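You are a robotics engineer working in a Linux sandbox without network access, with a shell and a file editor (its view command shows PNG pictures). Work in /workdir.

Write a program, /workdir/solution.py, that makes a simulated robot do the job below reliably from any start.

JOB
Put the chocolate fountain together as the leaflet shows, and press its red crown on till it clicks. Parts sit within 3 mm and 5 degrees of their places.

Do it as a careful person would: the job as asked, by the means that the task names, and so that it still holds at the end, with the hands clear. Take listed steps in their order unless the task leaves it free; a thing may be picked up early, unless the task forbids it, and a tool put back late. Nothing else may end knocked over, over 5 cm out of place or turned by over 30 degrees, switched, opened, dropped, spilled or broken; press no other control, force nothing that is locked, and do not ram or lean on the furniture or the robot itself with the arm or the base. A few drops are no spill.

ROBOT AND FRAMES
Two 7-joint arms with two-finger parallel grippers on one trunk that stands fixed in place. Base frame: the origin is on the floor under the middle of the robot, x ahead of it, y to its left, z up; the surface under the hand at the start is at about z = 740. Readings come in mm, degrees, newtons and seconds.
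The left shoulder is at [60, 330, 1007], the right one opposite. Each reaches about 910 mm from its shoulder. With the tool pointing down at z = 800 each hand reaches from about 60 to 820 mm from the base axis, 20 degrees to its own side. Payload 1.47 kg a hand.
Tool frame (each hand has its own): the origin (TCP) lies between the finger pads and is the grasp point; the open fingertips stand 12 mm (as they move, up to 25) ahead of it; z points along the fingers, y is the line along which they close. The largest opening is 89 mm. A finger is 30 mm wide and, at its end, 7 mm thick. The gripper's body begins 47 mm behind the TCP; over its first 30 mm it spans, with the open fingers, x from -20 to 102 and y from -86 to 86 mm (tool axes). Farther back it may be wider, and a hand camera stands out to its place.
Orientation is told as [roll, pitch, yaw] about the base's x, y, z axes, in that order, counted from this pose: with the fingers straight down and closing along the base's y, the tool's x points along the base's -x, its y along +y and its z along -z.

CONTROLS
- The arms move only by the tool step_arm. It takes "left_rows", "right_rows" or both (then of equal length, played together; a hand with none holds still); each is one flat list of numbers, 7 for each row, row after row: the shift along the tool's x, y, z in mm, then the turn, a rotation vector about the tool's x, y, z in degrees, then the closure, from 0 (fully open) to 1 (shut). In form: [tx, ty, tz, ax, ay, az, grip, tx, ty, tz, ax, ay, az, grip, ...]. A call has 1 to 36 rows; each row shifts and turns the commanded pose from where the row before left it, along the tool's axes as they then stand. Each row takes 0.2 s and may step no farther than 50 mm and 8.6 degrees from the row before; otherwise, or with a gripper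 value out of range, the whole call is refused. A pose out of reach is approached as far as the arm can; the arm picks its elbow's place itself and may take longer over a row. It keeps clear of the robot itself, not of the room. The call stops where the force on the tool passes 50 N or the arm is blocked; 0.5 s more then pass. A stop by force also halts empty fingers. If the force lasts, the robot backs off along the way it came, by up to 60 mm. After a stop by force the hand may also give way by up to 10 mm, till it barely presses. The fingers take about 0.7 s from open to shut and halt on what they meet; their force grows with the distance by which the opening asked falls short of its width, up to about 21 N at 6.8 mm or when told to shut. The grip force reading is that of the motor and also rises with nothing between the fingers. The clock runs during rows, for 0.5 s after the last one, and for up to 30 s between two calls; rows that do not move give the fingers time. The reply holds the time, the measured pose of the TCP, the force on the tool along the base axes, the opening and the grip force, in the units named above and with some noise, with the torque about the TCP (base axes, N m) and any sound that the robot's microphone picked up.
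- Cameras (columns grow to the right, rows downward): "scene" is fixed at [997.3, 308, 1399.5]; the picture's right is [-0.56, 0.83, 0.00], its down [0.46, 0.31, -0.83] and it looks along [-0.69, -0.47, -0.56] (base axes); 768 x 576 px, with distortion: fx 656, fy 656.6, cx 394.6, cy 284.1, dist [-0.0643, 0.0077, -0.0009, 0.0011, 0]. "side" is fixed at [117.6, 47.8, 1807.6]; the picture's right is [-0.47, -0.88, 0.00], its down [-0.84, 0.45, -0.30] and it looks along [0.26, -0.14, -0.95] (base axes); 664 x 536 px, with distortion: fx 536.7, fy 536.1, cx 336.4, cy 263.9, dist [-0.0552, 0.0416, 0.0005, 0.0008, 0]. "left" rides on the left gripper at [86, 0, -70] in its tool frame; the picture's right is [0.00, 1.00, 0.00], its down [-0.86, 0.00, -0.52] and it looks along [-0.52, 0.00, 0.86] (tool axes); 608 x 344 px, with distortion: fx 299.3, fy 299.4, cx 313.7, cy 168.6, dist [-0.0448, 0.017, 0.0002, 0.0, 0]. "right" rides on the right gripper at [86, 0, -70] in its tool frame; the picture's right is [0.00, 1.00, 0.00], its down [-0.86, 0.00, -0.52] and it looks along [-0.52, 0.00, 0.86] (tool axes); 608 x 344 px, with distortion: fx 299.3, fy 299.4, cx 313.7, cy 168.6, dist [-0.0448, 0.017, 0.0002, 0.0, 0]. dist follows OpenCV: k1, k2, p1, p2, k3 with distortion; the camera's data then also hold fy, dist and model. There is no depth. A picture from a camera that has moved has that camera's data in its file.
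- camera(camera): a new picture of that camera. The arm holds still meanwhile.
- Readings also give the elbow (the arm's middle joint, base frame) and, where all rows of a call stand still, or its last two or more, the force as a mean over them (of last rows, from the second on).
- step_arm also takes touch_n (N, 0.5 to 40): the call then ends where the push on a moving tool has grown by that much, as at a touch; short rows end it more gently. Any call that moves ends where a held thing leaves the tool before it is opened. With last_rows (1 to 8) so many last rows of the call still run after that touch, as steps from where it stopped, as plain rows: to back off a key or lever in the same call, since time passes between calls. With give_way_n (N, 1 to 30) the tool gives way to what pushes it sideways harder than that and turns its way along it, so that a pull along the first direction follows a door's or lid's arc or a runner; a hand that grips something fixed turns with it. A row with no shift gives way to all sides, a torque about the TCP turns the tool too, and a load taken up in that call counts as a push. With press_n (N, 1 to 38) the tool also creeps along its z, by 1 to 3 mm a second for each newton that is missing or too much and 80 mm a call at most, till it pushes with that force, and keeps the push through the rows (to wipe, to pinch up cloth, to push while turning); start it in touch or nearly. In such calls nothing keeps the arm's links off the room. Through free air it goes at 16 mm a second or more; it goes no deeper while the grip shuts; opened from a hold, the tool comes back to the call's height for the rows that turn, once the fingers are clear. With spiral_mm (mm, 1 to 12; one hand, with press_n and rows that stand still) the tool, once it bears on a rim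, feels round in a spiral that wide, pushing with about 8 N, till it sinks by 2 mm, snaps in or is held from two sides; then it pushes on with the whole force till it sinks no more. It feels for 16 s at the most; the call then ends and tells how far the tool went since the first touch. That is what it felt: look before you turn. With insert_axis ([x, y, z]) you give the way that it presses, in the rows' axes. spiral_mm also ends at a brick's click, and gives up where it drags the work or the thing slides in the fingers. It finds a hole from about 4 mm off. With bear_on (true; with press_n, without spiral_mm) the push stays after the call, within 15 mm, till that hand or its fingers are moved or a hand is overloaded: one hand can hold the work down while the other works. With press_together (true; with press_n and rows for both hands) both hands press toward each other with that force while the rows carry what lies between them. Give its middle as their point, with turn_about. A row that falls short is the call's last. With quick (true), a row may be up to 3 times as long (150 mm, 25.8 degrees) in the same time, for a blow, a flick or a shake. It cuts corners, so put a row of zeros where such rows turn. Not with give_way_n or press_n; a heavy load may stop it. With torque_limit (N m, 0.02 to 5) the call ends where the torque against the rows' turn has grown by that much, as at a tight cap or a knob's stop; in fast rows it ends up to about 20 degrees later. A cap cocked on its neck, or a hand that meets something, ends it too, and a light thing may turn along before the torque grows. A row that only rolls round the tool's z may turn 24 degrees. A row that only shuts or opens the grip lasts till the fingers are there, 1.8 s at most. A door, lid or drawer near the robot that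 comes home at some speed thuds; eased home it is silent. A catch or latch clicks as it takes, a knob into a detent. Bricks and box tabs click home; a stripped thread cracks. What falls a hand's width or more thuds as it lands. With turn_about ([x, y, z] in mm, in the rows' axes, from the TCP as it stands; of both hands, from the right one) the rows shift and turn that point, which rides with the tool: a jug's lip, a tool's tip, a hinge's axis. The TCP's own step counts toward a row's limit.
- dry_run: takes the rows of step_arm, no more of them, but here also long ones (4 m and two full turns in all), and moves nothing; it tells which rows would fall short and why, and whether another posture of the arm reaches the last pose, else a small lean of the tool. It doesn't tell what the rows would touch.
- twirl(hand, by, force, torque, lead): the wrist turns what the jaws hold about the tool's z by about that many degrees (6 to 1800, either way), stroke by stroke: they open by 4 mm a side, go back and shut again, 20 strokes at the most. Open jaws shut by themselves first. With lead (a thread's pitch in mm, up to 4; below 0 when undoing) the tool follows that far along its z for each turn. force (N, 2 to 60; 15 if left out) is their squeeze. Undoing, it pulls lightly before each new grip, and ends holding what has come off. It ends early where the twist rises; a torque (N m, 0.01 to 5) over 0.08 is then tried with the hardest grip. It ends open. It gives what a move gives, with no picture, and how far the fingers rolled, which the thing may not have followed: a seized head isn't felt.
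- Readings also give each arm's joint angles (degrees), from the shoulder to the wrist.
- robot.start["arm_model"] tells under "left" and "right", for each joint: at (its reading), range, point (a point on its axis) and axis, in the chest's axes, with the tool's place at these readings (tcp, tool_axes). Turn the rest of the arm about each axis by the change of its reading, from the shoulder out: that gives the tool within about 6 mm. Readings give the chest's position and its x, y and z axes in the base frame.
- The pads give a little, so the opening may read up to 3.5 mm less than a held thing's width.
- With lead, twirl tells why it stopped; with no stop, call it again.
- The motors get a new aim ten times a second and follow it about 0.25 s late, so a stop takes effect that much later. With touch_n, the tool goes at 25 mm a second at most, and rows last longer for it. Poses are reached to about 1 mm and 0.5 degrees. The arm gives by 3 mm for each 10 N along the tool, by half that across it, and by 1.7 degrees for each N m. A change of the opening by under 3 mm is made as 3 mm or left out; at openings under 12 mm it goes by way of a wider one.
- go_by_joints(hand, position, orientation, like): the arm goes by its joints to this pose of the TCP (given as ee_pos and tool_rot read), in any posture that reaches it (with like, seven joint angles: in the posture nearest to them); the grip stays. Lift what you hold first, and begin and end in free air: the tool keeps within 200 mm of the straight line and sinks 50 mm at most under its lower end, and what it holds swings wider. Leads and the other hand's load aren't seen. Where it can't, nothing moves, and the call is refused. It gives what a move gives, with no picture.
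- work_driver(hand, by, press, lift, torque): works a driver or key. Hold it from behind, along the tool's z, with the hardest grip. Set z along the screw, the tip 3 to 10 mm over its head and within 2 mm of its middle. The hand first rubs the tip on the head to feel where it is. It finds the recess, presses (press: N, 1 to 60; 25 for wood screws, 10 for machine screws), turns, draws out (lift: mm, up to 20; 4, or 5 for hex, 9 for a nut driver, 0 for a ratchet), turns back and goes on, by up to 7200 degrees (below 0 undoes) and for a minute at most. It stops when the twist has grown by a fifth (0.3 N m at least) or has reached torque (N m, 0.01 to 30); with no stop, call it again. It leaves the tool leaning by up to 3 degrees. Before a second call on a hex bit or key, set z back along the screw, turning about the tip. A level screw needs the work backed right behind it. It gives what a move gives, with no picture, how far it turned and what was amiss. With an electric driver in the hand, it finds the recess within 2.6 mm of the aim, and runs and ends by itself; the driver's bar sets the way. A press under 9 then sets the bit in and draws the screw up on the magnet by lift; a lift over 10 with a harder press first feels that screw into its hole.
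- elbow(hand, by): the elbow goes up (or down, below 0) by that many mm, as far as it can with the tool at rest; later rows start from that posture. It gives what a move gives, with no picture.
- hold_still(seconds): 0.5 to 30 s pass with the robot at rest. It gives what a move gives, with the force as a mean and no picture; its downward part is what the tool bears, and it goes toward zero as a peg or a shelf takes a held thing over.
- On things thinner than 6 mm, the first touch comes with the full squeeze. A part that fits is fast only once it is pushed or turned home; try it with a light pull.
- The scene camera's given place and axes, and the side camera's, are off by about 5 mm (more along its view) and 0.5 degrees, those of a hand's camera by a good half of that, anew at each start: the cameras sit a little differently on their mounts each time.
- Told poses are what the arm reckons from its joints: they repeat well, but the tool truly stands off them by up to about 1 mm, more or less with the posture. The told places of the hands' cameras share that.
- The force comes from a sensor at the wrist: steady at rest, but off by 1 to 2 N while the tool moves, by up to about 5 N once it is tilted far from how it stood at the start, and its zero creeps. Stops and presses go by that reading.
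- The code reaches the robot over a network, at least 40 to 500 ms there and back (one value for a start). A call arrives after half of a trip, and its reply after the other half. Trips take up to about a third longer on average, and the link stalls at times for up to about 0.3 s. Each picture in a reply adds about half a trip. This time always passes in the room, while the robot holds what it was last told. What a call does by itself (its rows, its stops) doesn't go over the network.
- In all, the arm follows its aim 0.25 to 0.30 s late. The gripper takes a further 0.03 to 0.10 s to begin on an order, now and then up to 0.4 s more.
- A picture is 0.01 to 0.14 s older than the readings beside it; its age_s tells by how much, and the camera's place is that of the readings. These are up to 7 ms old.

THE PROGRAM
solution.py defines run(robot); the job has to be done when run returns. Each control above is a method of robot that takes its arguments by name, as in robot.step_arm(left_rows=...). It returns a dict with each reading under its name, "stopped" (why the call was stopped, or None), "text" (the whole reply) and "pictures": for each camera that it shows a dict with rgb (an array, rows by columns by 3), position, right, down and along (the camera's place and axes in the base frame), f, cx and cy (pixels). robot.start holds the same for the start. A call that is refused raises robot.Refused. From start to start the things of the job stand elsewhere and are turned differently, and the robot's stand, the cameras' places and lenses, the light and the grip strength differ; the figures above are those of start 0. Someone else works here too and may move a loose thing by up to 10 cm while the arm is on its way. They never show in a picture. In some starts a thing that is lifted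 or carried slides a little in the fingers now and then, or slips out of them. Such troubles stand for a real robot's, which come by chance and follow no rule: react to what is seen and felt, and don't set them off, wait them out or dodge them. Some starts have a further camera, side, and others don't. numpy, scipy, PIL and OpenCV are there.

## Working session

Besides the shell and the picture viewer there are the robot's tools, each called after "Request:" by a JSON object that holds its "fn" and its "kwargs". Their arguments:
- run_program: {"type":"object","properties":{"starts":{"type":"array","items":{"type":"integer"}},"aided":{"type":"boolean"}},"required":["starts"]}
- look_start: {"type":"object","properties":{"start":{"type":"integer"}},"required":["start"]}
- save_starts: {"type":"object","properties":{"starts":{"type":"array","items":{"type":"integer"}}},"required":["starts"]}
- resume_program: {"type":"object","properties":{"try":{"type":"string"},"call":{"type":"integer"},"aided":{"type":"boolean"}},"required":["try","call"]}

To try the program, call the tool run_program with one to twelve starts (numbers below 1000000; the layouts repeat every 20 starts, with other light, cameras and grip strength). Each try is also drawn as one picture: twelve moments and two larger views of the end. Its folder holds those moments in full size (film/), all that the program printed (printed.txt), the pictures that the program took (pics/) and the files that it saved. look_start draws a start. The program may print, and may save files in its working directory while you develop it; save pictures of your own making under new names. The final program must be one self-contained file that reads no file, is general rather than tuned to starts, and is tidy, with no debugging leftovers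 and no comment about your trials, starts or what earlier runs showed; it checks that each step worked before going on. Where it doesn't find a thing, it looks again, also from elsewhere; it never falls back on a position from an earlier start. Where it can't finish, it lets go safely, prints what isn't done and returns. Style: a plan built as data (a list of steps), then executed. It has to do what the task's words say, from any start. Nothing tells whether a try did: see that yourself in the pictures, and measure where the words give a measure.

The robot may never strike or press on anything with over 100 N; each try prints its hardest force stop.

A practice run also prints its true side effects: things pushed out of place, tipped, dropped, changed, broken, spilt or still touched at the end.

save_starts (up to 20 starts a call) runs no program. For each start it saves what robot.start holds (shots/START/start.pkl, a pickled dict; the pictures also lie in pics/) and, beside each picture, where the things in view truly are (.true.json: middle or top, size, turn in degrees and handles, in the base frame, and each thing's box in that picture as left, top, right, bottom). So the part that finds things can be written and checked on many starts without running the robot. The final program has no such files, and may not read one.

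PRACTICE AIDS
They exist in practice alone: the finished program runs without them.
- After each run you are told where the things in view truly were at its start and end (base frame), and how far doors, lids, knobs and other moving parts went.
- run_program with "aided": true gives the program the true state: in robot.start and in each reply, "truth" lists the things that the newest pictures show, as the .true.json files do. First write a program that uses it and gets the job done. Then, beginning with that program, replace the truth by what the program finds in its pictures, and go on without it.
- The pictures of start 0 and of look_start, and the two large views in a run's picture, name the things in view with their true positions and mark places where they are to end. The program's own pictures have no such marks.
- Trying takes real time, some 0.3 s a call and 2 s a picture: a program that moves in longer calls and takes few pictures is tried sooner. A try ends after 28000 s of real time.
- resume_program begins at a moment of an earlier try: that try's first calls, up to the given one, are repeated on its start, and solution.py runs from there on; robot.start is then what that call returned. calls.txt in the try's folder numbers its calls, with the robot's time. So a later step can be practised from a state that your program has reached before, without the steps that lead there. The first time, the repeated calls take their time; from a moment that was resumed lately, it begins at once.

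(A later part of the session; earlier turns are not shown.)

```bash
cd /workdir && ls && ls src dev && wc -l src/*.py && cat dev/mk2.sh dev/final.py dev/run.py dev/s2.py dev/s3.py dev/inj.py
```

```text
dev
pics
runs
shots
solution.py
src
src_v1
src_v2
start0
tools_common.py
dev:
armov.py
build.sh
bundle.py
cases.py
chaos.py
chk.py
dbg.py
e1.py
e2.py
e3.py
e4.py
e5.py
e6.py
e7.py
e8.py
ed.py
fallback_033.py
final.py
g1.py
g2.py
g3.py
inj.py
ins.py
kin0.py
lf.py
lib0.py
loc.py
loc2.py
mk.sh
mk2.sh
mkr.py
mont.py
n.sh
o.png
off.py
r1.py
r2.py
r3.py
rect.py
rel.py
run.py
runlog.py
s1.py
s2.py
s3.py
shapes.py
sol.py
sol_old.py
t10.py
t11.py
t12.py
t2.py
t3.py
t4.py
t5.py
t6.py
t7.py
t8.py
t9.py
t_cam.py
t_reach.py
t_seek.py
tr.py
v1.py
vis.py
x1.py
x2.py
x3.py
x4.py

src:
a_head.py
b_geom.py
c_shapes.py
d_parts.py
e_vision.py
f_arms.py
g_plan.py
h_motion.py
i_sight.py
j_work.py
   18 src/a_head.py
   97 src/b_geom.py
  130 src/c_shapes.py
   82 src/d_parts.py
  258 src/e_vision.py
  240 src/f_arms.py
   77 src/g_plan.py
  123 src/h_motion.py
  251 src/i_sight.py
  402 src/j_work.py
 1678 total
#!/bin/bash
cd /workdir; cat src/*.py > dev/sol.py; cat dev/sol.py "$@" > solution.py
import glob,re,ast,sys
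s=''.join(open(f).read() for f in sorted(glob.glob('/workdir/src/*.py')))+open('/workdir/dev/run.py').read()
s=s.replace("    def note(self, *words):\n        pass\n\n","")
s=''.join(l for l in s.splitlines(True) if not l.lstrip().startswith('self.note('))
ast.parse(s); assert '.note(' not in s
open(sys.argv[1] if sys.argv[1:] else '/workdir/solution.py','w').write(s)
print('FINAL',len(s.splitlines()),'lines; long:',[k+1 for k,l in enumerate(s.splitlines()) if len(l)>120])


def run(robot):
    assembler = Assembler(robot)
    try:
        assembler.survey()
        assembler.carry_out(PLAN)
    except (Setback, robot.Refused) as reason:
        print(f"Stopping: {reason}.")
    assembler.withdraw(PLAN)
    undone = [f"{step.action} the {step.part}" for step in assembler.pending(PLAN)]
    print(f"Not done: {', '.join(undone)}." if undone else "The fountain is together, and its crown has clicked.")
def run(robot):
    global ATTEMPTS
    ATTEMPTS=4
    a=Debug(robot)
    try:
        a.survey()
        for n,b in a.bodies.items(): a.note('survey',n,b.pose.p)
        a.note('mounts',[(p.p,turn_vector(p.R)) for p in a.mounts.values()],a.room.wall)
        a.carry_out(PLAN)
        print('DONE')
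    except Setback as e: a.say(f'!GAVE UP {e}')
    except Exception: a.say('!'+traceback.format_exc()[-600:])
    a.save()
    a.withdraw(PLAN)
DROPS={'auger','tower'}
def run(robot):
    global ATTEMPTS
    ATTEMPTS=4
    a=Debug(robot)
    try:
        a.survey()
        a.carry_out(PLAN[:3])
        print('DONE')
    except Setback as e: a.say(f'!GAVE UP {e}')
    except Exception: a.say('!'+traceback.format_exc()[-600:])
    a.save()

# drops chosen parts once, on purpose, to exercise the recovery
_carry=Debug.carry
DONE=set()
def carry(a,step):
    name=step.part
    if name in DROPS and name not in DONE:
        DONE.add(name); h=a.hand; rng=np.random.default_rng(int(abs(a.state['left_ee_pos'][0]*1000)))
        d=ring(1,0,rng.uniform(0,6.28))
        while name in('auger','tower') and (d[1]>0.2 or a.held.p[0]+150*d[0]>800): d=ring(1,0,rng.uniform(0,6.28))
        if name=='tower':
            a.move(h,a.tool(h).shifted(-69*UP),8); a.grip(h,70); a.move(h,a.tool(h).shifted(8*UP),8)
            y=a.tool(h).R[:,1]; p=a.tool(h).p
            y=max((y,-y),key=lambda y:min(a.room.distance(np.outer(np.arange(40,200,20),y)+[p[0],p[1],800],['peg']).min(),40)-(p[0]+150*y[0]>790)*50-(p[1]+200*y[1]>330)*50)
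            a.move(h,a.tool(h).shifted(110*y),8); a.move(h,a.tool(h).shifted(70*UP),15)
        elif name in('auger','guide'):
            R=turn(np.cross(UP,d)*{'auger':14,'tower':50,'guide':50}[name])@a.tool(h).R
            a.move(h,Pose(a.held.p+(30*d if name=='auger' else 0)-10*UP-R@a.load[h].pose.p,R))
        else:
            near=[b for b in a.bodies.values() if b.name not in('leaflet','peg','auger','tower') and b not in a.stack[1:] and (b.name!='base' or name in('basin',))]
            b=min(near,key=lambda b:length(b.middle-a.held.p)+rng.uniform(0,100))
            p=b.pose.p+d*rng.uniform(.3,.85)*(b.shape.radius+SHAPES[name].radius); p[2]=max(810,b.top[2]+25)
            T=[a.tools_for(a.load[h].pose,p)]
            a.travel(h,a.room.postures(h,T,a.tool_balls(h)),T[0])
        a.grip(h,89); a.play(h,np.zeros((5,6))); a.grip(h,0); a.say(f'!{a.n} INJECTED drop of {name}')
        raise Setback('injected')
    return _carry(a,step)
Debug.carry=carry
_say=Debug.say
Debug.say=lambda self,s:_say(self,'!'+s if ' fallen ' in s else s.lstrip('!') if 'MOVED' in s or 'heard' in s else s)
```

```bash
cd /workdir && cat src/a_head.py src/b_geom.py src/c_shapes.py src/d_parts.py
```

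```text
"""Puts the chocolate fountain together and presses its crown on.

Every part is a solid of revolution, found by fitting its outline to the edges in the hand cameras' pictures.
The arms' postures and ways are planned against a model of the table, the wall, the leaflet and the parts.
Lengths are in mm, forces in N, angles in degrees unless a name says otherwise.
"""
import re
from contextlib import contextmanager, suppress
from dataclasses import dataclass
from itertools import product

import cv2
import numpy as np
from scipy import ndimage
from scipy.sparse.csgraph import dijkstra
from scipy.spatial.distance import cdist
from scipy.spatial.transform import Rotation

# ---------------------------------------------------------------------------------------------------- geometry

HANDS = ("left", "right")
TABLE_Z = 740.0
UP = np.array([0.0, 0.0, 1.0])
TOOL_DOWN = np.diag([-1.0, 1.0, -1.0])


def other_hand(hand):
    return HANDS[1 - HANDS.index(hand)]


def turn(vector):
    """The rotation matrix of a rotation vector in degrees."""
    return Rotation.from_rotvec(vector, degrees=True).as_matrix()


def turn_vector(matrix):
    return Rotation.from_matrix(matrix).as_rotvec(degrees=True)


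def about_vertical(angles):
    return turn(np.multiply.outer(angles, UP))


def aligning(axis, wanted):
    """The smallest rotation that takes the one unit vector to the other."""
    normal = np.cross(axis, wanted)
    angle = np.arctan2(length(normal), np.sum(axis * wanted, -1))
    return turn(unit(normal) * np.degrees(angle)[..., None])


def length(vectors):
    return np.sqrt(np.sum(np.square(vectors), -1))


def unit(vectors):
    return vectors / np.maximum(length(vectors), 1e-9)[..., None]


def grid(*ranges):
    return np.stack(np.meshgrid(*ranges, indexing="ij"), -1).reshape(-1, len(ranges)).astype(float)


def span(reach, step):
    return np.arange(-int(reach / step), int(reach / step) + 1) * step


def ramp(value, low, high):
    return np.clip((value - low) / (high - low), 0, 1).astype(np.float32)


def box_distance(points, low, high):
    beyond = np.maximum(np.subtract(low, points), np.subtract(points, high))
    return length(np.maximum(beyond, 0)) + np.minimum(beyond.max(-1), 0)


@dataclass
class Pose:
    """A place and its axes, or an array of them."""
    p: np.ndarray
    R: np.ndarray

    def __matmul__(self, other):
        return Pose(self.p + (self.R @ other.p[..., None])[..., 0], self.R @ other.R)

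    def __getitem__(self, index):
        return Pose(self.p[index], self.R[index])

    def inverse(self):
        return Pose(-self.R.T @ self.p, self.R.T)

    def shifted(self, by):
        return Pose(self.p + by, self.R)

    def outward(self, points):
        return points @ np.swapaxes(self.R, -1, -2) + (self.p if self.p.ndim == 1 else self.p[..., None, :])

    def inward(self, points):
        return (points - self.p) @ self.R

    @property
    def axis(self):
        return self.R[..., 2]

    @property
    def lean(self):
        return np.degrees(np.arccos(np.clip(self.R[..., 2, 2], -1, 1)))


def upright(x, y, z=TABLE_Z):
    return Pose(np.array([x, y, z], float), np.eye(3))


ORIGIN = upright(0, 0, 0)


# ------------------------------------------------------------------------------------------------------- parts

def ring(radius, height, angles):
    return np.stack(np.broadcast_arrays(radius * np.cos(angles), radius * np.sin(angles), height), -1)


class Shape:
    """A solid of revolution. Each loop runs anticlockwise in (radius, height); a third number marks a crease.

    bulk: tubes (radius, bottom, top, bore) that enclose it. helix: (radius, bottom, top, pitch) of a screw flight.
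    mirror: the height up to which it mirrors the table, so that its colour tells nothing.
    leans: between which leans it may come to rest after a fall.
    """

    def __init__(self, colour, loops, bulk, helix=None, mirror=0, leans=(0, 55)):
        self.colour, self.helix, self.mirror, self.leans = colour, helix, mirror, leans
        self.bulk = np.array([(*tube, -np.inf)[:4] for tube in bulk])
        corners = [np.array([corner[:2] for corner in loop], float) for loop in loops]
        self.crease = np.array([len(corner) > 2 for loop in loops for corner in loop])
        self.start = np.vstack(corners)
        self.run = np.vstack([np.roll(c, -1, 0) - c for c in corners])
        self.normal = unit(self.run[:, ::-1] * [1, -1])
        self.normal_before = unit(np.vstack([c - np.roll(c, 1, 0) for c in corners])[:, ::-1] * [1, -1])
        self.radius, self.height = self.bulk[:, 0].max(), self.bulk[:, 2].max()
        self.reach = np.hypot(self.radius, self.height / 2)
        self.patches, self.surface = self.spread(160, 0.2), self.spread(5000, 0)[0]
        self.spins = about_vertical(np.arange(0.0, 360.0, 60 if helix else 360))
        if helix:
            turns = (helix[2] - helix[1]) / helix[3]
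            self.surface = np.vstack([self.surface, self.flight(np.linspace(0, 2 * np.pi * turns, 300))])

    def edges(self, eye, spacing):
        """Points and tangents of the creases and contours seen from the eye, and probes just off the surface."""
        found = []
        distance, bearing = np.hypot(eye[0], eye[1]) + 1e-6, np.arctan2(eye[1], eye[0])
        for (r, z), run, normal, before, crease in zip(self.start, self.run, self.normal, self.normal_before,
                                                       self.crease):
            if r > 1:
                angles = np.linspace(0, 2 * np.pi, int(np.clip(2 * np.pi * r / spacing, 10, 100)), endpoint=False)
                sight = np.stack([distance * np.cos(angles - bearing) - r, np.full_like(angles, eye[2] - z)], -1)
                facing, faced = sight @ normal > 0, sight @ before > 0
                angles = angles[(facing | faced) if crease else (facing != faced)]
                off = 0.4 * unit(normal + before)
                found.append((ring(r, z, angles), ring(1, 0, angles + np.pi / 2), ring(r + off[0], z + off[1], angles)))
            size = np.hypot(*run)
            if normal[0] > 0.1 and size > 3:
                cosine = (normal[0] * r + normal[1] * (z - eye[2])) / (normal[0] * distance)
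                if abs(cosine) < 0.95:
                    foreshortened = size * distance / np.hypot(distance, eye[2] - z)
                    count = int(np.clip(foreshortened / spacing, 1, 30))
                    share, sign = grid((np.arange(count) + 0.5) / count, [-1, 1]).T
                    angles, rs, zs = bearing + sign * np.arccos(cosine), r + share * run[0], z + share * run[1]
                    found.append((ring(rs, zs, angles), ring(*run / size, angles),
                                  ring(rs + 0.4 * normal[0], zs + 0.4 * normal[1], angles)))
        if self.helix:
            radius, bottom, top, pitch = self.helix
            found = [[column[~self.flight_hides(line[0], eye)] for column in line] for line in found]
            angles = np.arange(0, 2 * np.pi * (top - bottom) / pitch, max(spacing / radius, 0.3))
            angles = angles[np.cos(angles - bearing) > -0.3]
            tangents = unit(ring(radius, pitch / (2 * np.pi), angles + np.pi / 2))
            found.append((self.flight(angles), tangents, self.flight(angles)))
        return [np.vstack(column) for column in zip(*found)]

    def spread(self, count, inset):
        """Points spread over the surface, that share of each side away from its ends, and the normals there."""
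        area, k = np.cumsum(length(self.run) * (self.start[:, 0] + self.run[:, 0] / 2)), np.arange(count)
        side = np.searchsorted(area, (k + 0.5) / count * area[-1])
        r, z = (self.start[side] + self.run[side] * (inset + (1 - 2 * inset) * (k * 0.755 % 1))[:, None]).T
        return ring(r, z, k * 2.4), ring(*self.normal[side].T, k * 2.4)

    def skin(self, eye):
        """Points just off the surface that faces the eye."""
        points, normals = self.patches
        facing = np.sum(normals * unit(eye - points), 1) > 0.15
        return (points + 0.4 * normals)[facing & (points[:, 2] >= self.mirror)]

    def flight(self, angles):
        radius, bottom, _, pitch = self.helix
        return ring(radius, bottom + angles * pitch / (2 * np.pi), angles)

    def flight_hides(self, points, eye):
        """Which of the points on a screw's core are seen through a turn of its flight."""
        radius, bottom, top, pitch = self.helix
        sight = (eye - points) / length((eye - points)[:, :2])[:, None]
        line = points + np.linspace(0, 0.9 * radius, 4)[:, None, None] * sight
        angles = np.unwrap(np.arctan2(line[..., 1], line[..., 0]), axis=0)
        turns = (np.clip(line[..., 2], bottom, top) - bottom) / pitch - angles / (2 * np.pi)
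        beside = (line[..., 2].max(0) > bottom) & (line[..., 2].min(0) < top)
        return beside & (np.floor(turns.min(0) - 0.1) < np.floor(turns.max(0) + 0.1))

    def hides(self, points, eye):
        """Which of the points lie behind this solid."""
        sight = eye - points
        rise = np.where(np.abs(self.run[:, 1]) < 0.05, 0.05, self.run[:, 1])
        slope = self.run[:, 0] / rise
        r0, dr = self.start[:, 0] + slope * (points[:, 2:] - self.start[:, 1]), slope * sight[:, 2:]
        a = np.sum(sight[:, :2] ** 2, 1)[:, None] - dr ** 2
        b = np.sum(sight[:, :2] * points[:, :2], 1)[:, None] - r0 * dr
        c = np.sum(points[:, :2] ** 2, 1)[:, None] - r0 ** 2
        hidden = np.zeros(len(points), bool)
        with np.errstate(invalid="ignore", divide="ignore"):
            root = np.sqrt(b * b - a * c)
            for t in ((-b - root) / a, (-b + root) / a):
                share = (points[:, 2:] + t * sight[:, 2:] - self.start[:, 1]) / rise
                hidden |= np.any((t > 0) & (t < 1) & (share >= 0) & (share <= 1), 1)
        return hidden

    def distance(self, points):
        """Distance from the enclosing tubes, below zero inside."""
        r, z = np.hypot(points[..., 0], points[..., 1])[..., None], points[..., 2:]
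        side = np.maximum(r - self.bulk[:, 0], self.bulk[:, 3] - r)
        end = np.maximum(self.bulk[:, 1] - z, z - self.bulk[:, 2])
        outside = np.hypot(np.maximum(side, 0), np.maximum(end, 0))
        return np.min(outside + np.minimum(np.maximum(side, end), 0), -1)

    def attitudes(self, step):
        """Turns that cover upright and all its leans, so closely that its outline moves by about the step."""
        rise = np.linspace(1, -1, int(4 * np.pi * (self.reach / step) ** 2), endpoint=False)
        axes, lean = ring(np.sqrt(1 - rise ** 2), rise, 2.4 * np.arange(len(rise))), np.degrees(np.arccos(rise))
        return aligning(UP, axes[(lean == 0) | (lean > self.leans[0]) & (lean < self.leans[1])])

    def balls(self):
        """Balls (x, y, z, radius) that roughly enclose it."""
        size = min(self.radius, self.height / 2)
        centres = np.outer(np.linspace(size, self.height - size, int(self.height / size)), UP)
        if self.radius > size:
            around = np.linspace(0, 2 * np.pi, int(4 * self.radius / size), endpoint=False)
            centres = np.vstack([centres[:1], ring(self.radius - size, size, around)])
        return np.column_stack([centres, np.full(len(centres), size + 3)])


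class Board:
    """The leaflet on its stand, which leans back from a front edge on the table; used like a Shape."""

    colour, radius, height, reach = "grey", 232.0, 265.0, 267.0
    foot, rise, across = np.array([-96.5, 0, 0]), np.array([152.5, 0, 265]), np.array([0, 210.0, 0])
    normal = unit(np.cross(rise, across))

    def spots(self, shares):
        return self.foot + np.outer(shares[:, 0], self.rise) + np.outer(shares[:, 1], self.across)

    def edges(self, eye, spacing):
        ends, sides = grid([0, 1], np.linspace(-1, 1, 40)), grid(np.linspace(0, 1, 30), [-1, 1])
        points = self.spots(np.vstack([ends, sides]))
        tangents = unit(np.repeat([self.across, self.rise], [len(ends), len(sides)], 0))
        return points, tangents, points + unit(eye - points)

    def skin(self, eye):
        points = self.spots(grid(np.linspace(0.03, 0.97, 9), np.linspace(-0.97, 0.97, 12)))
        return points + unit(eye - points)

    def hides(self, points, eye):
        sight = eye - points
        t = (self.foot - points) @ self.normal / (sight @ self.normal + 1e-9)
        met = points + t[:, None] * sight
        return (t > 0) & (t < 1) & (np.abs(met[:, 1]) < self.across[1]) & (met[:, 2] > 0) & (met[:, 2] < self.height)

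    def distance(self, points):
        corner = self.across - self.foot
        return np.maximum((points - self.foot) @ self.normal, box_distance(points, -corner, corner + self.height * UP))


C = "crease"
SHAPES = {
    "leaflet": Board(),
    "base": Shape("red", [[(0, 0), (75.6, 0, C), (76, 13.4), (73.7, 13.5, C), (69.6, 38.8), (61.6, 61.5, C),
                           (8.4, 62, C), (8.2, 82.3), (7, 84, C), (2.8, 84), (2.8, 97), (2, 98.5), (0, 98.5)]],
                  [(88, 0, 42), (69, 42, 63), (8.4, 63, 85), (3, 85, 99)]),
    "basin": Shape("grey", [[(10.5, 0), (58, 0), (69.6, 7.5), (78.5, 16.7), (81.6, 27.4), (83, 35.6, C), (78.8, 37, C),
                             (78.2, 26.5), (73, 14), (57, 3.7), (12.4, 3.7, C), (12.3, 18), (10.3, 21, C), (9.1, 21, C),
                             (9.1, 1.3)]],
                   [(66, 0, 4), (13, 4, 21), (77, 4, 14, 57), (84, 14, 37, 72)]),
    "auger": Shape("any", [[(3.5, 0), (11.8, 0, C), (11.8, 4.4), (7.5, 16), (4.8, 16), (4.8, 136.5, C), (2.9, 136.5),
                            (2.9, 152), (1.5, 154), (0, 154), (0, 14), (3.5, 14)]],
                   [(12, 0, 139), (3, 139, 154)], helix=(11.7, 12, 133, 17.5), leans=(55, 125)),
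    "tower": Shape("grey", [[(14, 0), (25.7, 0, C), (25.6, 61.7, C), (22.7, 61.5, C), (22.6, 94, C), (19.8, 94, C),
                             (19.6, 126.2, C), (16.9, 126.2, C), (16.6, 160, C), (13.1, 160, C), (13.1, 1)]],
                   [(26, 0, 62), (23, 62, 94), (20, 94, 127), (17, 127, 160)], mirror=110, leans=(65, 115)),
    "large tier": Shape("grey", [[(59.7, 0, C), (56.8, 6.6), (46.9, 16), (27.8, 22, C), (27.9, 34, C), (23.3, 34, C),
                                  (23.4, 20.2, C), (43, 14), (53, 6), (56, 0)]],
                        [(60, 0, 12), (48, 12, 21), (28, 21, 34)]),
    "middle tier": Shape("grey", [[(49.7, 0, C), (45.7, 7.2), (40.2, 13.3), (24.7, 18.7, C), (24.8, 31, C),
                                   (20.3, 31, C), (20.5, 17.1, C), (35, 12), (43, 6), (46, 0)]],
                         [(50, 0, 11), (42, 11, 18), (25, 18, 31)]),
    "small tier": Shape("grey", [[(39.8, 0, C), (34, 11.1, C), (21.9, 16.1, C), (21.9, 28, C), (17.3, 28, C),
                                  (17.5, 14.1, C), (31, 8), (36, 0)]],
                        [(40, 0, 12), (22, 12, 28)]),
    "crown": Shape("red", [[(18, 0), (19.6, 0, C), (19.8, 9.9, C), (27.4, 12.7, C), (27.4, 29.7, C), (25.4, 30, C),
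                            (24.9, 16, C), (13.1, 16, C), (13.1, 12), (17.2, 12), (17.2, 1)]],
                   [(20, 0, 10), (28, 10, 30)], leans=(0, 180)),
    "guide": Shape("grey", [[(20, 0, C), (24, 0, C), (24.1, 3, C), (19.8, 3, C)],
                            [(4, 0), (7.5, 0), (7.5, 30.3), (5.9, 32.6, C), (0, 32.6), (0, 20), (4, 20)]],
                   [(24, 0, 4), (8, 4, 33)], leans=(0, 180)),
    "peg": Shape("any", [[(0, 0), (31.8, 0, C), (31.8, 9, C), (0, 9)]], [(32, 0, 10), (3, 10, 24)]),
}


class Body:
    """A thing and where it is; the pose's origin is the middle of its bottom."""

    def __init__(self, name, pose):
        self.name, self.shape, self.pose = name, SHAPES[name], pose

    @property
    def middle(self):
        return self.pose.p + self.pose.axis * self.shape.height / 2

    @property
    def top(self):
        return self.pose.p + self.pose.axis * self.shape.height
```

```bash
cd /workdir && cat src/e_vision.py src/i_sight.py
```

```text
# ------------------------------------------------------------------------------------------------------ vision

FULL_OPENING = 89.0
PAD_HALF_WIDTH = 15.0
CAMERA = Pose(np.array([86.2, 0.0, -69.2]),
              Rotation.from_matrix([[0, -0.8559, -0.5172], [1, 0, 0], [0, -0.5172, 0.8559]]).as_matrix())


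def fingertip(opening):
    """How far the fingertips stand ahead of the TCP."""
    return np.sqrt(55.0 ** 2 - (opening / 2 - 9.0) ** 2) - 30.0


def finger_boxes(opening):
    inner, tip = opening / 2, fingertip(opening)
    return [np.array([[-17, side * (inner - 0.7), -45], [17, side * (inner + 15), tip + 1.5]]) for side in (-1, 1)]


class View:
    """An undistorted picture with its camera, its edges and its colour classes.

    arms: the balls of the arms that may be in the way. mounts: the corrections of the cameras' told poses.
    """

    def __init__(self, name, picture, arms, mounts, tcp=None, opening=None):
        self.name, self.mounts, self.opening, self.offset = name, mounts, opening, np.zeros(3)
        axes = np.array([picture["right"], picture["down"], picture["along"]], float).T
        self.told = Pose(np.array(picture["position"], float), Rotation.from_matrix(axes).as_matrix())
        if name in HANDS:
            self.tool = Pose(tcp, self.told.R @ CAMERA.R.T)
            self.told = self.tool @ CAMERA
        self.focal = np.array([picture["f"], picture.get("fy", picture["f"])], np.float32)
        self.centre = np.array([picture["cx"], picture["cy"]], np.float32)
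        self.size = np.array(picture["rgb"].shape[1::-1], np.float32)
        lens = np.array([[self.focal[0], 0, self.centre[0]], [0, self.focal[1], self.centre[1]], [0, 0, 1]])
        maps = cv2.initUndistortRectifyMap(lens, np.array(picture.get("dist", np.zeros(5)), float), None, lens,
                                           picture["rgb"].shape[1::-1], cv2.CV_32FC1)
        rgb = cv2.remap(picture["rgb"].astype(np.float32), *maps, cv2.INTER_CUBIC, borderMode=cv2.BORDER_REPLICATE)
        self.rgb = cv2.GaussianBlur(np.maximum(rgb, 0), (0, 0), 0.6)
        log = np.log(cv2.GaussianBlur(self.rgb, (0, 0), 0.6) + 20)
        slope = cv2.Sobel(log, cv2.CV_32F, 1, 0, scale=1 / 8) + 1j * cv2.Sobel(log, cv2.CV_32F, 0, 1, scale=1 / 8)
        self.edge = (np.sum(slope ** 2, -1) / (np.sum(np.abs(slope) ** 2, -1) + 0.045 ** 2)).astype(np.complex64)
        self.colour = self.colour_classes(log)
        self.covered = self.robot_depths(*map(np.concatenate, zip(*arms)))

    @staticmethod
    def colour_classes(log):
        redness, yellowness, light = log[..., 0] - log[..., 1], log[..., 1] - log[..., 2], log[..., 1]
        woody = (yellowness > 0.15) & (redness < 0.45) & (light > np.percentile(light, 95) - 0.7)
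        tint, shine = (np.median(yellowness[woody]), np.median(light[woody])) if woody.mean() > 0.03 else (0.38, 5.0)
        yellow, red = ramp(yellowness, tint - 0.24, tint - 0.12), ramp(redness - yellowness, 0.15, 0.35)
        dark = ramp(light, shine - 0.3, shine - 0.8)
        return {"wood": yellow * (1 - red), "red": red, "grey": np.maximum(1 - yellow, dark) * (1 - red),
                "any": 1 - red, "pale": 1 - dark}

    def robot_depths(self, centres, radii):
        """For each pixel, the depth beyond which the robot hides everything."""
        depths = np.full(self.edge.shape, 1e5, np.float32)
        local = self.camera.inward(centres)
        for k in np.argsort(-local[:, 2]):
            if local[k, 2] > radii[k] and length(local[k, :2]) < 3 * local[k, 2]:
                size = self.focal[0] * radii[k] / local[k, 2]
                cv2.circle(depths, self.project(centres[k]).astype(int).tolist(), int(size), local[k, 2], -1)
        for box in finger_boxes(self.opening) if self.name in HANDS else []:
            corners = self.project(self.tool.outward(grid(*box.T))).astype(np.int32)
            cv2.fillConvexPoly(depths, cv2.convexHull(corners), 135)
        return depths

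    @property
    def camera(self):
        """The told pose, corrected by what is known of the camera's mount."""
        return (self.told @ self.mounts[self.name]).shifted(self.offset)

    def sharpness(self, point):
        """Pixels for each mm at the point's distance."""
        return self.focal[0] / length(self.camera.p - point)

    def project(self, points):
        return self.pixels(self.camera.inward(points))

    def pixels(self, local):
        return local[..., :2] / np.maximum(local[..., 2:], 1.0) * self.focal + self.centre

    def inside(self, pixels, border=3):
        return np.all((pixels > border) & (pixels < self.size - 1 - border), -1)

    def sample(self, layer, points, shifts=np.zeros((1, 3))):
        """A layer's values at the shifted points, and which of these are in sight."""
        camera = self.camera
        local = camera.inward(points).astype(np.float32) + (shifts @ camera.R).astype(np.float32)[:, None]
        pixels = self.pixels(local)
        spots = np.clip(pixels + 0.5, 0, self.size - 1).astype(np.int32)
        index = spots[..., 1] * layer.shape[1] + spots[..., 0]
        return layer.take(index), self.inside(pixels) & (local[..., 2] < self.covered.take(index))

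    def unhidden(self, points, bodies):
        """Which points lie neither behind the bodies nor, close up, behind the fingers."""
        eye, hidden = self.camera.p, np.zeros(len(points), bool)
        sight = unit(points - eye)
        for body in bodies:
            near = length(np.cross(sight, body.middle - eye)) < body.shape.reach
            if near.any():
                hidden[near] |= body.shape.hides(body.pose.inward(points[near]), body.pose.inward(eye))
        near = self.camera.inward(points)[:, 2] < 140
        for box in finger_boxes(self.opening) if self.name in HANDS and near.any() else []:
            start = self.tool.inward(points[near])
            ends = (box[:, None] - start) / (self.tool.inward(eye) - start + 1e-9)
            hidden[near] |= np.maximum(ends.min(0).max(1), 0) < np.minimum(ends.max(0).min(1), 1)
        return ~hidden

    def edges(self, body, others, pixels_apart):
        """The body's unhidden edge points, their unit normals in the picture, and how many it shows when clear."""
        eye = body.pose.inward(self.camera.p)
        points, tangents, probes = body.shape.edges(eye, pixels_apart / self.sharpness(body.middle))
        seen = ~body.shape.hides(probes, eye)
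        count = seen.sum()
        seen &= self.unhidden(body.pose.outward(probes), [other for other in others if other is not body])
        points, tangents = body.pose.outward(points[seen]), tangents[seen] @ body.pose.R.T
        along = unit(self.project(points + 0.1 * tangents) - self.project(points))
        return points, along[:, ::-1] * [1, -1], count

    def match(self, bodies, others=(), shifts=np.zeros((1, 3)), pixels_apart=6):
        """For each shift of the bodies: how well they match the picture, and which share of them it shows."""
        tally, others = np.zeros((5, len(shifts))), {*bodies, *others}
        for body in bodies:
            points, normals, count = self.edges(body, others, pixels_apart)
            edge, seen = self.sample(self.edge, points, shifts)
            support = (edge * ((normals[:, 0] - 1j * normals[:, 1]) ** 2).astype(np.complex64)).real
            skin = body.pose.outward(body.shape.skin(body.pose.inward(self.camera.p)))
            colour, painted = self.sample(self.colour[body.shape.colour], skin[self.unhidden(skin, others)], shifts)
            tally[:4] += [np.sum(support * seen, 1), seen.sum(1), np.sum(colour * painted, 1), painted.sum(1)]
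            tally[4] += count
        support, seen, colour, painted, count = tally
        return support / (seen + 10) * (0.3 + 0.7 * np.minimum(1.4 * colour / (painted + 1), 1)), seen / (count + 1)

    def misses(self, pixels, normals, reach):
        """How far along its normal the best edge near each pixel lies, and how much that is to be trusted."""
        steps = np.arange(-reach - 1, reach + 1.01, 0.5)
        line = pixels[:, None] + steps[:, None] * normals[:, None]
        along = (normals[:, ::-1] * [1, -1])[:, None]
        profile = sum(cv2.remap(self.rgb, (line + side * along).astype(np.float32), None, cv2.INTER_CUBIC)
                      for side in (-1.2, 0, 1.2)) / 3
        slope = length(profile[:, 2:] - profile[:, :-2])
        contrast = slope / (profile[:, 1:-1].mean(-1) + 30)
        peak = (slope[:, 1:-1] >= slope[:, :-2]) & (slope[:, 1:-1] > slope[:, 2:])
        trust = peak * contrast[:, 1:-1] ** 2 / (contrast[:, 1:-1] ** 2 + 0.06 ** 2)
        best = np.argmax(trust * np.exp(-(steps[2:-2] / reach) ** 2), 1)
        rows = np.arange(len(pixels))
        low, mid, high = (slope[rows, best + k] for k in range(3))
        between = np.clip(0.25 * (high - low) / np.maximum(2 * mid - low - high, 1e-6), -0.25, 0.25)
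        return steps[2:-2][best] + between, trust[rows, best]


class RoughView(View):
    """A view for a rough search: its edges are blurred, and those of the known bodies are left out."""

    def __init__(self, view, known):
        vars(self).update(vars(view))
        unexplained = np.ones(view.edge.shape, np.uint8)
        for body in known:
            pixels = view.project(view.edges(body, known, 3)[0]).astype(np.int32)
            for pixel in pixels:
                cv2.circle(unexplained, pixel.tolist(), 3, 0, -1)
            if body.name == "leaflet" and len(pixels):
                cv2.fillConvexPoly(unexplained, cv2.convexHull(pixels), 0)
        edge, strength, pale = (ndimage.gaussian_filter(layer, 3.5) for layer in
                                (view.edge * unexplained, np.abs(view.edge) * unexplained, view.colour["pale"]))
        self.edge = edge / (np.abs(edge) + 0.15)
        self.tangle = np.minimum(strength - np.abs(edge), 0.35) * ramp(pale, 0, 0.4)

    def match(self, bodies, others=(), shifts=np.zeros((1, 3)), pixels_apart=9):
        """A screw is known by its pale tangle of edges, whose directions cancel when they are blurred."""
        if not bodies[0].shape.helix:
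            return super().match(bodies, others, shifts, pixels_apart)
        tangle, seen = self.sample(self.tangle, np.linspace(bodies[0].pose.p, bodies[0].top, 20), shifts)
        return np.sum(tangle * seen, 1) / (seen.sum(1) + 2), seen.mean(1)


def seek(views, bodies, others, reach, step, slack=0.0):
    """The best level shift of the bodies within reach (x, y), and its score; the views may disagree by slack."""
    xs, ys = span(reach[0], step), span(reach[1], step)
    shifts, tile = grid(xs, ys, [0]).reshape(len(xs), len(ys), 3), 28
    total, weight = np.zeros((2, len(xs), len(ys)))
    for view in views:
        score, share = np.zeros((2, len(xs), len(ys)))
        for i, j in grid(range(0, len(xs), tile), range(0, len(ys), tile)).astype(int):
            part = np.s_[i:i + tile, j:j + tile]
            centre, flat = shifts[part].mean((0, 1)), shifts[part].reshape(-1, 3)
            if view.inside(view.project(bodies[0].middle + flat[::7]), -60).any():
                moved = [Body(body.name, body.pose.shifted(centre)) for body in bodies]
                matches = view.match(moved, others, flat - centre)
                score[part], share[part] = (layer.reshape(shifts[part].shape[:2]) for layer in matches)
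        total += ndimage.maximum_filter(score, 1 + 2 * int(slack / step)) * share
        weight += share
    score = total / (weight + 0.25)
    for other in others:
        if isinstance(other.shape, Shape) and other.pose.p[2] < TABLE_Z + 30 and min(reach) > other.shape.radius:
            apart = length((bodies[0].middle + shifts - other.middle)[..., :2])
            score[apart < 0.8 * max(other.shape.radius, bodies[0].shape.radius)] = 0
    score = 0.9 * score + 0.1 * ndimage.uniform_filter(score, 1 + 2 * int(slack / step))
    return shifts.reshape(-1, 3)[score.argmax()], score.max()


def fit(sightings, freedoms, others=(), views=(), cameras=(), reaches=(4, 3, 2, 2, 1.5, 1.5)):
    """Moves bodies so that their edges lie on those in the pictures.

    sightings: pairs (view, body). freedoms: triples (bodies that move as one, frame, spreads), the spreads being
    the expected shifts and turns along the frame's axes, about its origin. The small errors of place of the given
    views, and the mounts of the given cameras, are fitted as well.
    """
    for view in views:
        view.offset = np.zeros(3)
    others = {*others, *(body for bodies, _, _ in freedoms for body in bodies)}
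    spreads = np.concatenate([spread for _, _, spread in freedoms]
                             + [np.repeat([3, 0.4] if name in HANDS else [8, 0.7], 3) for name in cameras]
                             + [[0.4 if cameras else 1.2] * 3] * len(views))
    first_camera, first_view = 6 * len(freedoms), 6 * (len(freedoms) + len(cameras))
    stiffness, total = 1 / np.maximum(spreads, 1e-4) ** 2, np.zeros(len(spreads))

    def leverage(points, pull, frame):
        return np.hstack([pull @ frame.R, np.radians(np.cross(points - frame.p, pull) @ frame.R)])

    for reach in reaches:
        normal, wanted = np.diag(stiffness), -stiffness * total
        for view, body in sightings:
            points, normals, _ = view.edges(body, others, 4)
            pixels = view.project(points)
            seen = view.inside(pixels, reach + 3) & view.sample(view.edge, points)[1][0]
            if seen.sum() < 8:
                continue
            points, normals, pixels = points[seen], normals[seen], pixels[seen]
            miss, trust = view.misses(pixels, normals, reach)
            weight = trust / (1 + (miss / (0.35 * reach)) ** 2)
            weight *= min(1.0, 80 / (weight.sum() + 1e-9)) / 0.4 ** 2
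            pull = np.stack([np.sum((view.project(points + 0.1 * axis) - pixels) * normals, 1) / 0.1
                             for axis in np.eye(3)], 1)
            rows = np.zeros((len(points), len(spreads)))
            for k, (bodies, frame, _) in enumerate(freedoms):
                if body in bodies:
                    rows[:, 6 * k:6 * k + 6] = leverage(points, pull, frame)
            if view.name in cameras:
                k = first_camera + 6 * cameras.index(view.name)
                rows[:, k:k + 6] = -leverage(points, pull, view.camera)
            if view in views:
                k = first_view + 3 * views.index(view)
                rows[:, k:k + 3] = -pull
            normal += rows.T @ (rows * weight[:, None])
            wanted += rows.T @ (miss * weight)
        change = np.linalg.solve(normal, wanted)
        total += change
        for k, (bodies, frame, _) in enumerate(freedoms):
            motion = frame @ Pose(change[6 * k:6 * k + 3], turn(change[6 * k + 3:6 * k + 6])) @ frame.inverse()
            for body in bodies:
                body.pose = motion @ body.pose
        for name, step in zip(cameras, change[first_camera:first_view].reshape(-1, 6)):
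            views[0].mounts[name] = views[0].mounts[name] @ Pose(step[:3], turn(step[3:]))
        for k, view in enumerate(views):
            view.offset = view.offset + change[first_view + 3 * k:first_view + 3 * k + 3]


# ------------------------------------------------------------------------------------------------------ finding

SURE = 0.4
FOUND = 0.3
LIKELY = 0.24
GONE = 0.2
TALLEST = 250.0
TABLE_REACH = (350, 450)
LEVEL = [20, 20, 0, 0, 0, 0]
SURVEY = [(480, 260, 90, 440), (480, 230, 0, 460), (500, 60, -90, 440)]
CLOSE_LOOKS = [(230, 20, 0), (250, -90, 30)]
LOOSE_PARTS = ["base", "basin", "large tier", "middle tier", "small tier", "crown", "guide", "tower", "auger"]


def find_wall(views):
    """The wall's y, from where the table's wood ends on the right; None if that isn't in sight."""
    ys, xs = np.arange(-900, -330, 2.0), np.arange(300, 900, 10.0)
    points, evidence = grid(ys, xs, [TABLE_Z])[:, [1, 0, 2]], np.zeros(len(ys))
    for view in views:
        wood, seen = (layer.reshape(len(ys), -1) for layer in view.sample(view.colour["wood"], points))
        step = ndimage.convolve1d(wood, np.repeat([1, -1], 15) / 15, axis=0)
        evidence += np.sum(step * ndimage.minimum_filter1d(seen, 30, axis=0), 1)
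    return ys[evidence.argmax()] - WALL_GAP if evidence.max() > 12 else None


def stances(name, spot):
    """The ways in which a thing may stand at a spot; each is a list of bodies."""
    standing = upright(*spot[:2])
    if name == "leaflet":
        return [[Body(name, Pose(standing.p, R))] for R in about_vertical(span(21, 3.0))]
    if name == "auger":
        return [[Body(name, Pose(standing.p + SHAPES["peg"].bulk[0, 2] * UP, R)), Body("peg", standing)]
                for R in SHAPES[name].spins]
    return [[Body(name, standing)]]


def freedom(bodies, spreads):
    """Lets the bodies move as one; a screw may also turn about its axis."""
    spin = 30 if bodies[0].shape is SHAPES["auger"] else 3 if bodies[0].shape is SHAPES["leaflet"] else 0
    return bodies, Pose(bodies[0].middle, np.eye(3)), np.add(spreads, [0, 0, 0, 0, 0, spin])


class Sight(Motion):
    """Finds the things and keeps track of them.

    stack: the parts of the fountain that are in place. lost: the names of things that have to be looked for.
    put_off: those that have been looked for in vain.
    """

    def __init__(self, robot):
        super().__init__(robot)
        self.bodies, self.stack, self.lost, self.put_off = self.room.bodies, [], set(), set()

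    def others(self, bodies):
        names = self.lost | self.put_off | {body.name for body in bodies}
        held = [Body(load.name, self.tool(hand) @ load.pose) for hand, load in self.load.items() if load]
        return [body for body in [*self.bodies.values(), *held] if body.name not in names]

    def together(self, name):
        """The thing, and what it stands on or bears."""
        body, peg = self.bodies[name], self.bodies.get("peg")
        if body in self.stack:
            return self.stack
        return [body, peg] if peg and name == "auger" and length(body.pose.p - peg.pose.p) < 15 else [body]

    def search(self, views, choices, reach, slack=0.0):
        """The choice of bodies, shifted within reach, that best matches the views, and its score."""
        sharpness = max(view.sharpness(choices[0][0].middle) for view in views)
        step = np.clip(2.7 / sharpness, 1.0, 5.0) * (2 if choices[0][0].name == "leaflet" else 1)
        others = self.others(choices[0])
        results = [seek(views, bodies, others, reach, step, slack) for bodies in choices]
        best = max(range(len(choices)), key=lambda k: results[k][1])
        return [Body(body.name, body.pose.shifted(results[best][0])) for body in choices[best]], results[best][1]

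    def overview(self, hand):
        """Pictures of that hand's side of the table."""
        side, views = self.room.arms[hand].side, []
        for x, y, bearing, distance in SURVEY:
            with suppress(Setback):
                point = np.array([x, self.room.middle + side * y, TABLE_Z])
                views.append(self.look_at(hand, point, distance, side * bearing))
        return views

    def survey(self):
        """Finds the wall and all things on the table, and how each hand's camera sits on its mount."""
        room = self.room
        first = [self.view(camera) for camera in self.state["pictures"]]
        room.wall = find_wall(first) or room.wall
        with room.keeping_above(TALLEST):
            views = self.overview("left") + self.overview("right")
        room.wall = find_wall(views) or room.wall
        for name in ["leaflet"] + LOOSE_PARTS:
            x, reach = (800, (160, 260)) if name == "leaflet" else (560, TABLE_REACH)
            bodies, score = self.search(views + first * (name == "leaflet"), stances(name, (x, room.middle)), reach, 8)
            self.note("survey", name, bodies[0].pose.p, score)
            self.bodies.update({body.name: body for body in bodies})
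            if score < LIKELY:
                self.lost.add(name)
        self.stack.append(self.bodies["base"])
        self.calibrate(views, (9, 7, 5, 4, 3, 2))
        for hand, arm in room.arms.items():
            for distance, bearing, tilt in CLOSE_LOOKS:
                self.find_lost(hand)
                with suppress(Setback):
                    views.append(self.look_at(hand, self.stack[0].middle, distance, arm.side * bearing, tilt))
                    self.check_table(views[-1])
            self.look_at(hand, self.stack[0].middle + 90 * UP, 380, -arm.side * 80, 30)
        scene = self.look("scene")
        shift = seek([scene], self.stack + self.others(self.stack), [], (30, 30), 2.5)[0]
        self.mounts["scene"] = Pose(-shift @ scene.told.R, np.eye(3))
        self.calibrate(views + [scene], (6, 5, 4, 3, 2, 2, 1.5, 1.5))

    def presence(self, view, bodies):
        """How well the view shows the bodies near their place; None if it doesn't show enough of that place."""
        if view.match(bodies, self.others(bodies))[1][0] < 0.35:
            return None
        return self.search([view], [bodies], (10, 10))[1]

    def check_table(self, view):
        """Notes the things that the view should show and doesn't."""
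        for name in set(LOOSE_PARTS) & set(self.bodies) - self.lost - self.put_off:
            bodies = self.together(name)
            if bodies[0].name == name and view.match(bodies, self.others(bodies))[1][0] > 0.7:
                self.note("check", name, self.bodies[name].pose.p, self.presence(view, bodies), length(view.camera.p - bodies[0].middle))
                if self.presence(view, bodies) < GONE:
                    self.lost.add(name)

    def calibrate(self, views, reaches):
        bodies = self.others([])
        sightings = [(view, body) for view in views for body in bodies if (self.presence(view, [body]) or 0) > GONE]
        leaflet = [body for body in bodies if body.name == "leaflet"]
        parts = [freedom([body], LEVEL) for body in bodies if body not in leaflet]
        fit([pair for pair in sightings if pair[1] not in leaflet], parts, leaflet, views, [*HANDS, "scene"], reaches)
        fit([(view, body) for view in views for body in leaflet], [freedom([body], LEVEL) for body in leaflet],
            bodies, reaches=(8, 6, 4, 3))

    def score(self, views, bodies, shifts=np.zeros((1, 3))):
        """How well the views show the shifted bodies; the sharper views count for more."""
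        scores, shares = np.swapaxes([view.match(bodies, self.others(bodies), shifts) for view in views], 0, 1)
        sharpness = np.array([view.sharpness(bodies[0].middle) for view in views])
        return sharpness @ (scores * shares) / (sharpness @ shares + 0.1 * sharpness.mean())

    def best_match(self, views, name, poses, shifts, costs=0.0):
        """The part in that one of the poses, and with that one of the shifts, which the views show best."""
        scores = np.array([self.score(views, [Body(name, pose)], shifts) for pose in poses]) - costs
        which, shift = np.unravel_index(scores.argmax(), scores.shape)
        return Body(name, poses[which].shifted(shifts[shift]))

    def confirm(self, views, bodies, least=FOUND):
        """Corrects where the bodies stand, if the views show them near there with at least that score."""
        moved = self.search(views, [bodies], (10, 10))[0]
        loose = freedom(moved, [4, 4, 1.5, 1.5, 1.5, 0] if bodies[0].pose.lean > 3 else [4, 4, 0, 0, 0, 0])
        fit(list(product(views, moved)), [loose], self.others(bodies), views)
        self.note("confirm", bodies[0].name, moved[0].pose.p, self.score(views, moved)[0])
        if self.score(views, moved)[0] < least:
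            return False
        for body, found in zip(bodies, moved):
            body.pose = found.pose
        return True

    def find_lost(self, hand, needed="base"):
        """Looks for the things that aren't where they were. One that isn't found can wait till it is needed."""
        self.lost |= self.put_off & {needed}
        while self.lost:
            name = max(self.lost, key=lambda name: (name == "base", name == needed, name))
            tallest = TALLEST if name == "base" else max(110, *(SHAPES[lost].height + 20 for lost in self.lost))
            with self.room.keeping_above(tallest):
                found, views = self.find(hand, name)
            if not found and name in ("base", needed):
                raise Setback(f"the {name} can't be found")
            self.lost.remove(name)
            self.put_off.add(name)
            if found:
                self.put_off.remove(name)
                for body in found:
                    self.bodies.setdefault(body.name, body).pose = body.pose
                self.check_table(views[0])

    def looks(self, hand, point, distance):
        """Pictures of a point from three sides, by this hand where it is free and gets there."""
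        for bearing in (0, 90, -90):
            for free in [free for free in (hand, other_hand(hand)) if not self.load[free]]:
                with suppress(NoWay):
                    yield self.look_at(free, point, distance, bearing)
                    break

    def find(self, hand, name):
        """Looks near where the thing was, and then all over the table; returns its bodies, and the views."""
        spot, views = np.array([*self.bodies[name].middle[:2], TABLE_Z]), []
        for view in self.looks(hand, (spot + self.bodies[name].pose.p) / 2, 380):
            views.append(view)
            if found := self.find_standing(views, name, spot, (160, 160), SURE):
                return found, views
        for heights in ([0], np.arange(12, 110, 12)) if views else ():
            if found := self.find_fallen(hand, views, name, spot, (170, 170), heights):
                return found, views
        views += [view for free in HANDS if not self.load[free] for view in self.overview(free)]
        spot = np.array([560, self.room.middle, TABLE_Z])
        return views and (self.find_standing(views, name, spot, TABLE_REACH, FOUND)
                          or self.find_fallen(hand, views, name, spot, TABLE_REACH, [0])), views

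    def find_standing(self, views, name, spot, reach, least):
        choices = [self.stack] if name == "base" else stances(name, spot)
        bodies, score = self.search(views, choices, reach)
        self.note("again", name, bodies[0].pose.p, score)
        return score > FOUND and self.confirm(views, bodies, least) and bodies

    def find_fallen(self, hand, views, name, spot, reach, heights):
        """Looks for a part in any attitude, its lowest point at one of the heights, and then has a closer look."""
        if name == "base":
            return None
        body = self.locate(views, name, spot, reach, heights)
        self.note("fallen", name, body.middle, body.pose.lean, self.score(views, [body])[0])
        if self.score(views, [body])[0] < LIKELY:
            return None
        views = views + list(self.looks(hand, body.middle, 270))
        body = self.refine(views, body)
        self.note("fallen", name, body.middle, body.pose.lean, self.score(views, [body])[0])
        if body.pose.lean < 3 and body.pose.p[2] < TABLE_Z + 3:
            body.pose = Pose(upright(*body.middle[:2]).p, aligning(body.pose.axis, UP) @ body.pose.R)
        return self.score(views, [body])[0] > (FOUND if body.shape.helix else SURE) and [body]

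    def locate(self, views, name, spot, reach, heights):
        shape, guesses, distinct = SHAPES[name], [], [self.bodies[name]]
        rough = [RoughView(view, self.others([])) for view in views]
        for R, height in product(shape.attitudes(10), heights):
            bottom = spot - R[:, 2] * [1, 1, 0] * shape.height / 2 + (height - np.min(shape.surface @ R[2])) * UP
            shift, score = seek(rough, [Body(name, Pose(bottom, R))], [], reach, 9)
            guesses.append((score, Body(name, Pose(bottom + shift, R))))
        for _, body in sorted(guesses, key=lambda guess: -guess[0]):
            if all(length(body.top - other.top) + length(body.pose.p - other.pose.p) > 24 for other in distinct):
                distinct.append(body)
            if len(distinct) == 12:
                break
        return max((self.refine(views, body) for body in distinct), key=lambda body: self.score(views, [body])[0])

    def refine(self, views, body):
        """Fits a rough pose to the views; it is also tried end for end, and a screw at several turns."""
        shape, middle = body.shape, upright(0, 0, body.shape.height / 2)
        either_end = np.concatenate([shape.spins, turn([180, 0, 0]) @ shape.spins])
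        nods = turn(grid(span(4, 4), span(4, 4), [0]))
        for turns, slides, reaches in ((shape.spins, grid(*[span(9, 3)] * 3), (7, 5, 4, 3)),
                                       (either_end, grid([0], [0], span(30, 1.5)), (4, 3, 2)),
                                       (nods, grid(*[span(4, 2)] * 3), (3, 2, 2, 1.5))):
            poses = [body.pose @ Pose(middle.p, R) @ middle.inverse() for R in turns]
            body = self.best_match(views, body.name, poses, slides @ body.pose.R.T)
            loose = [body], body.pose @ middle, [8, 8, 8, 8, 8, 20 if shape.helix else 0]
            fit(list(product(views, [body])), [loose], self.others([body]), reaches=reaches)
        return body
```

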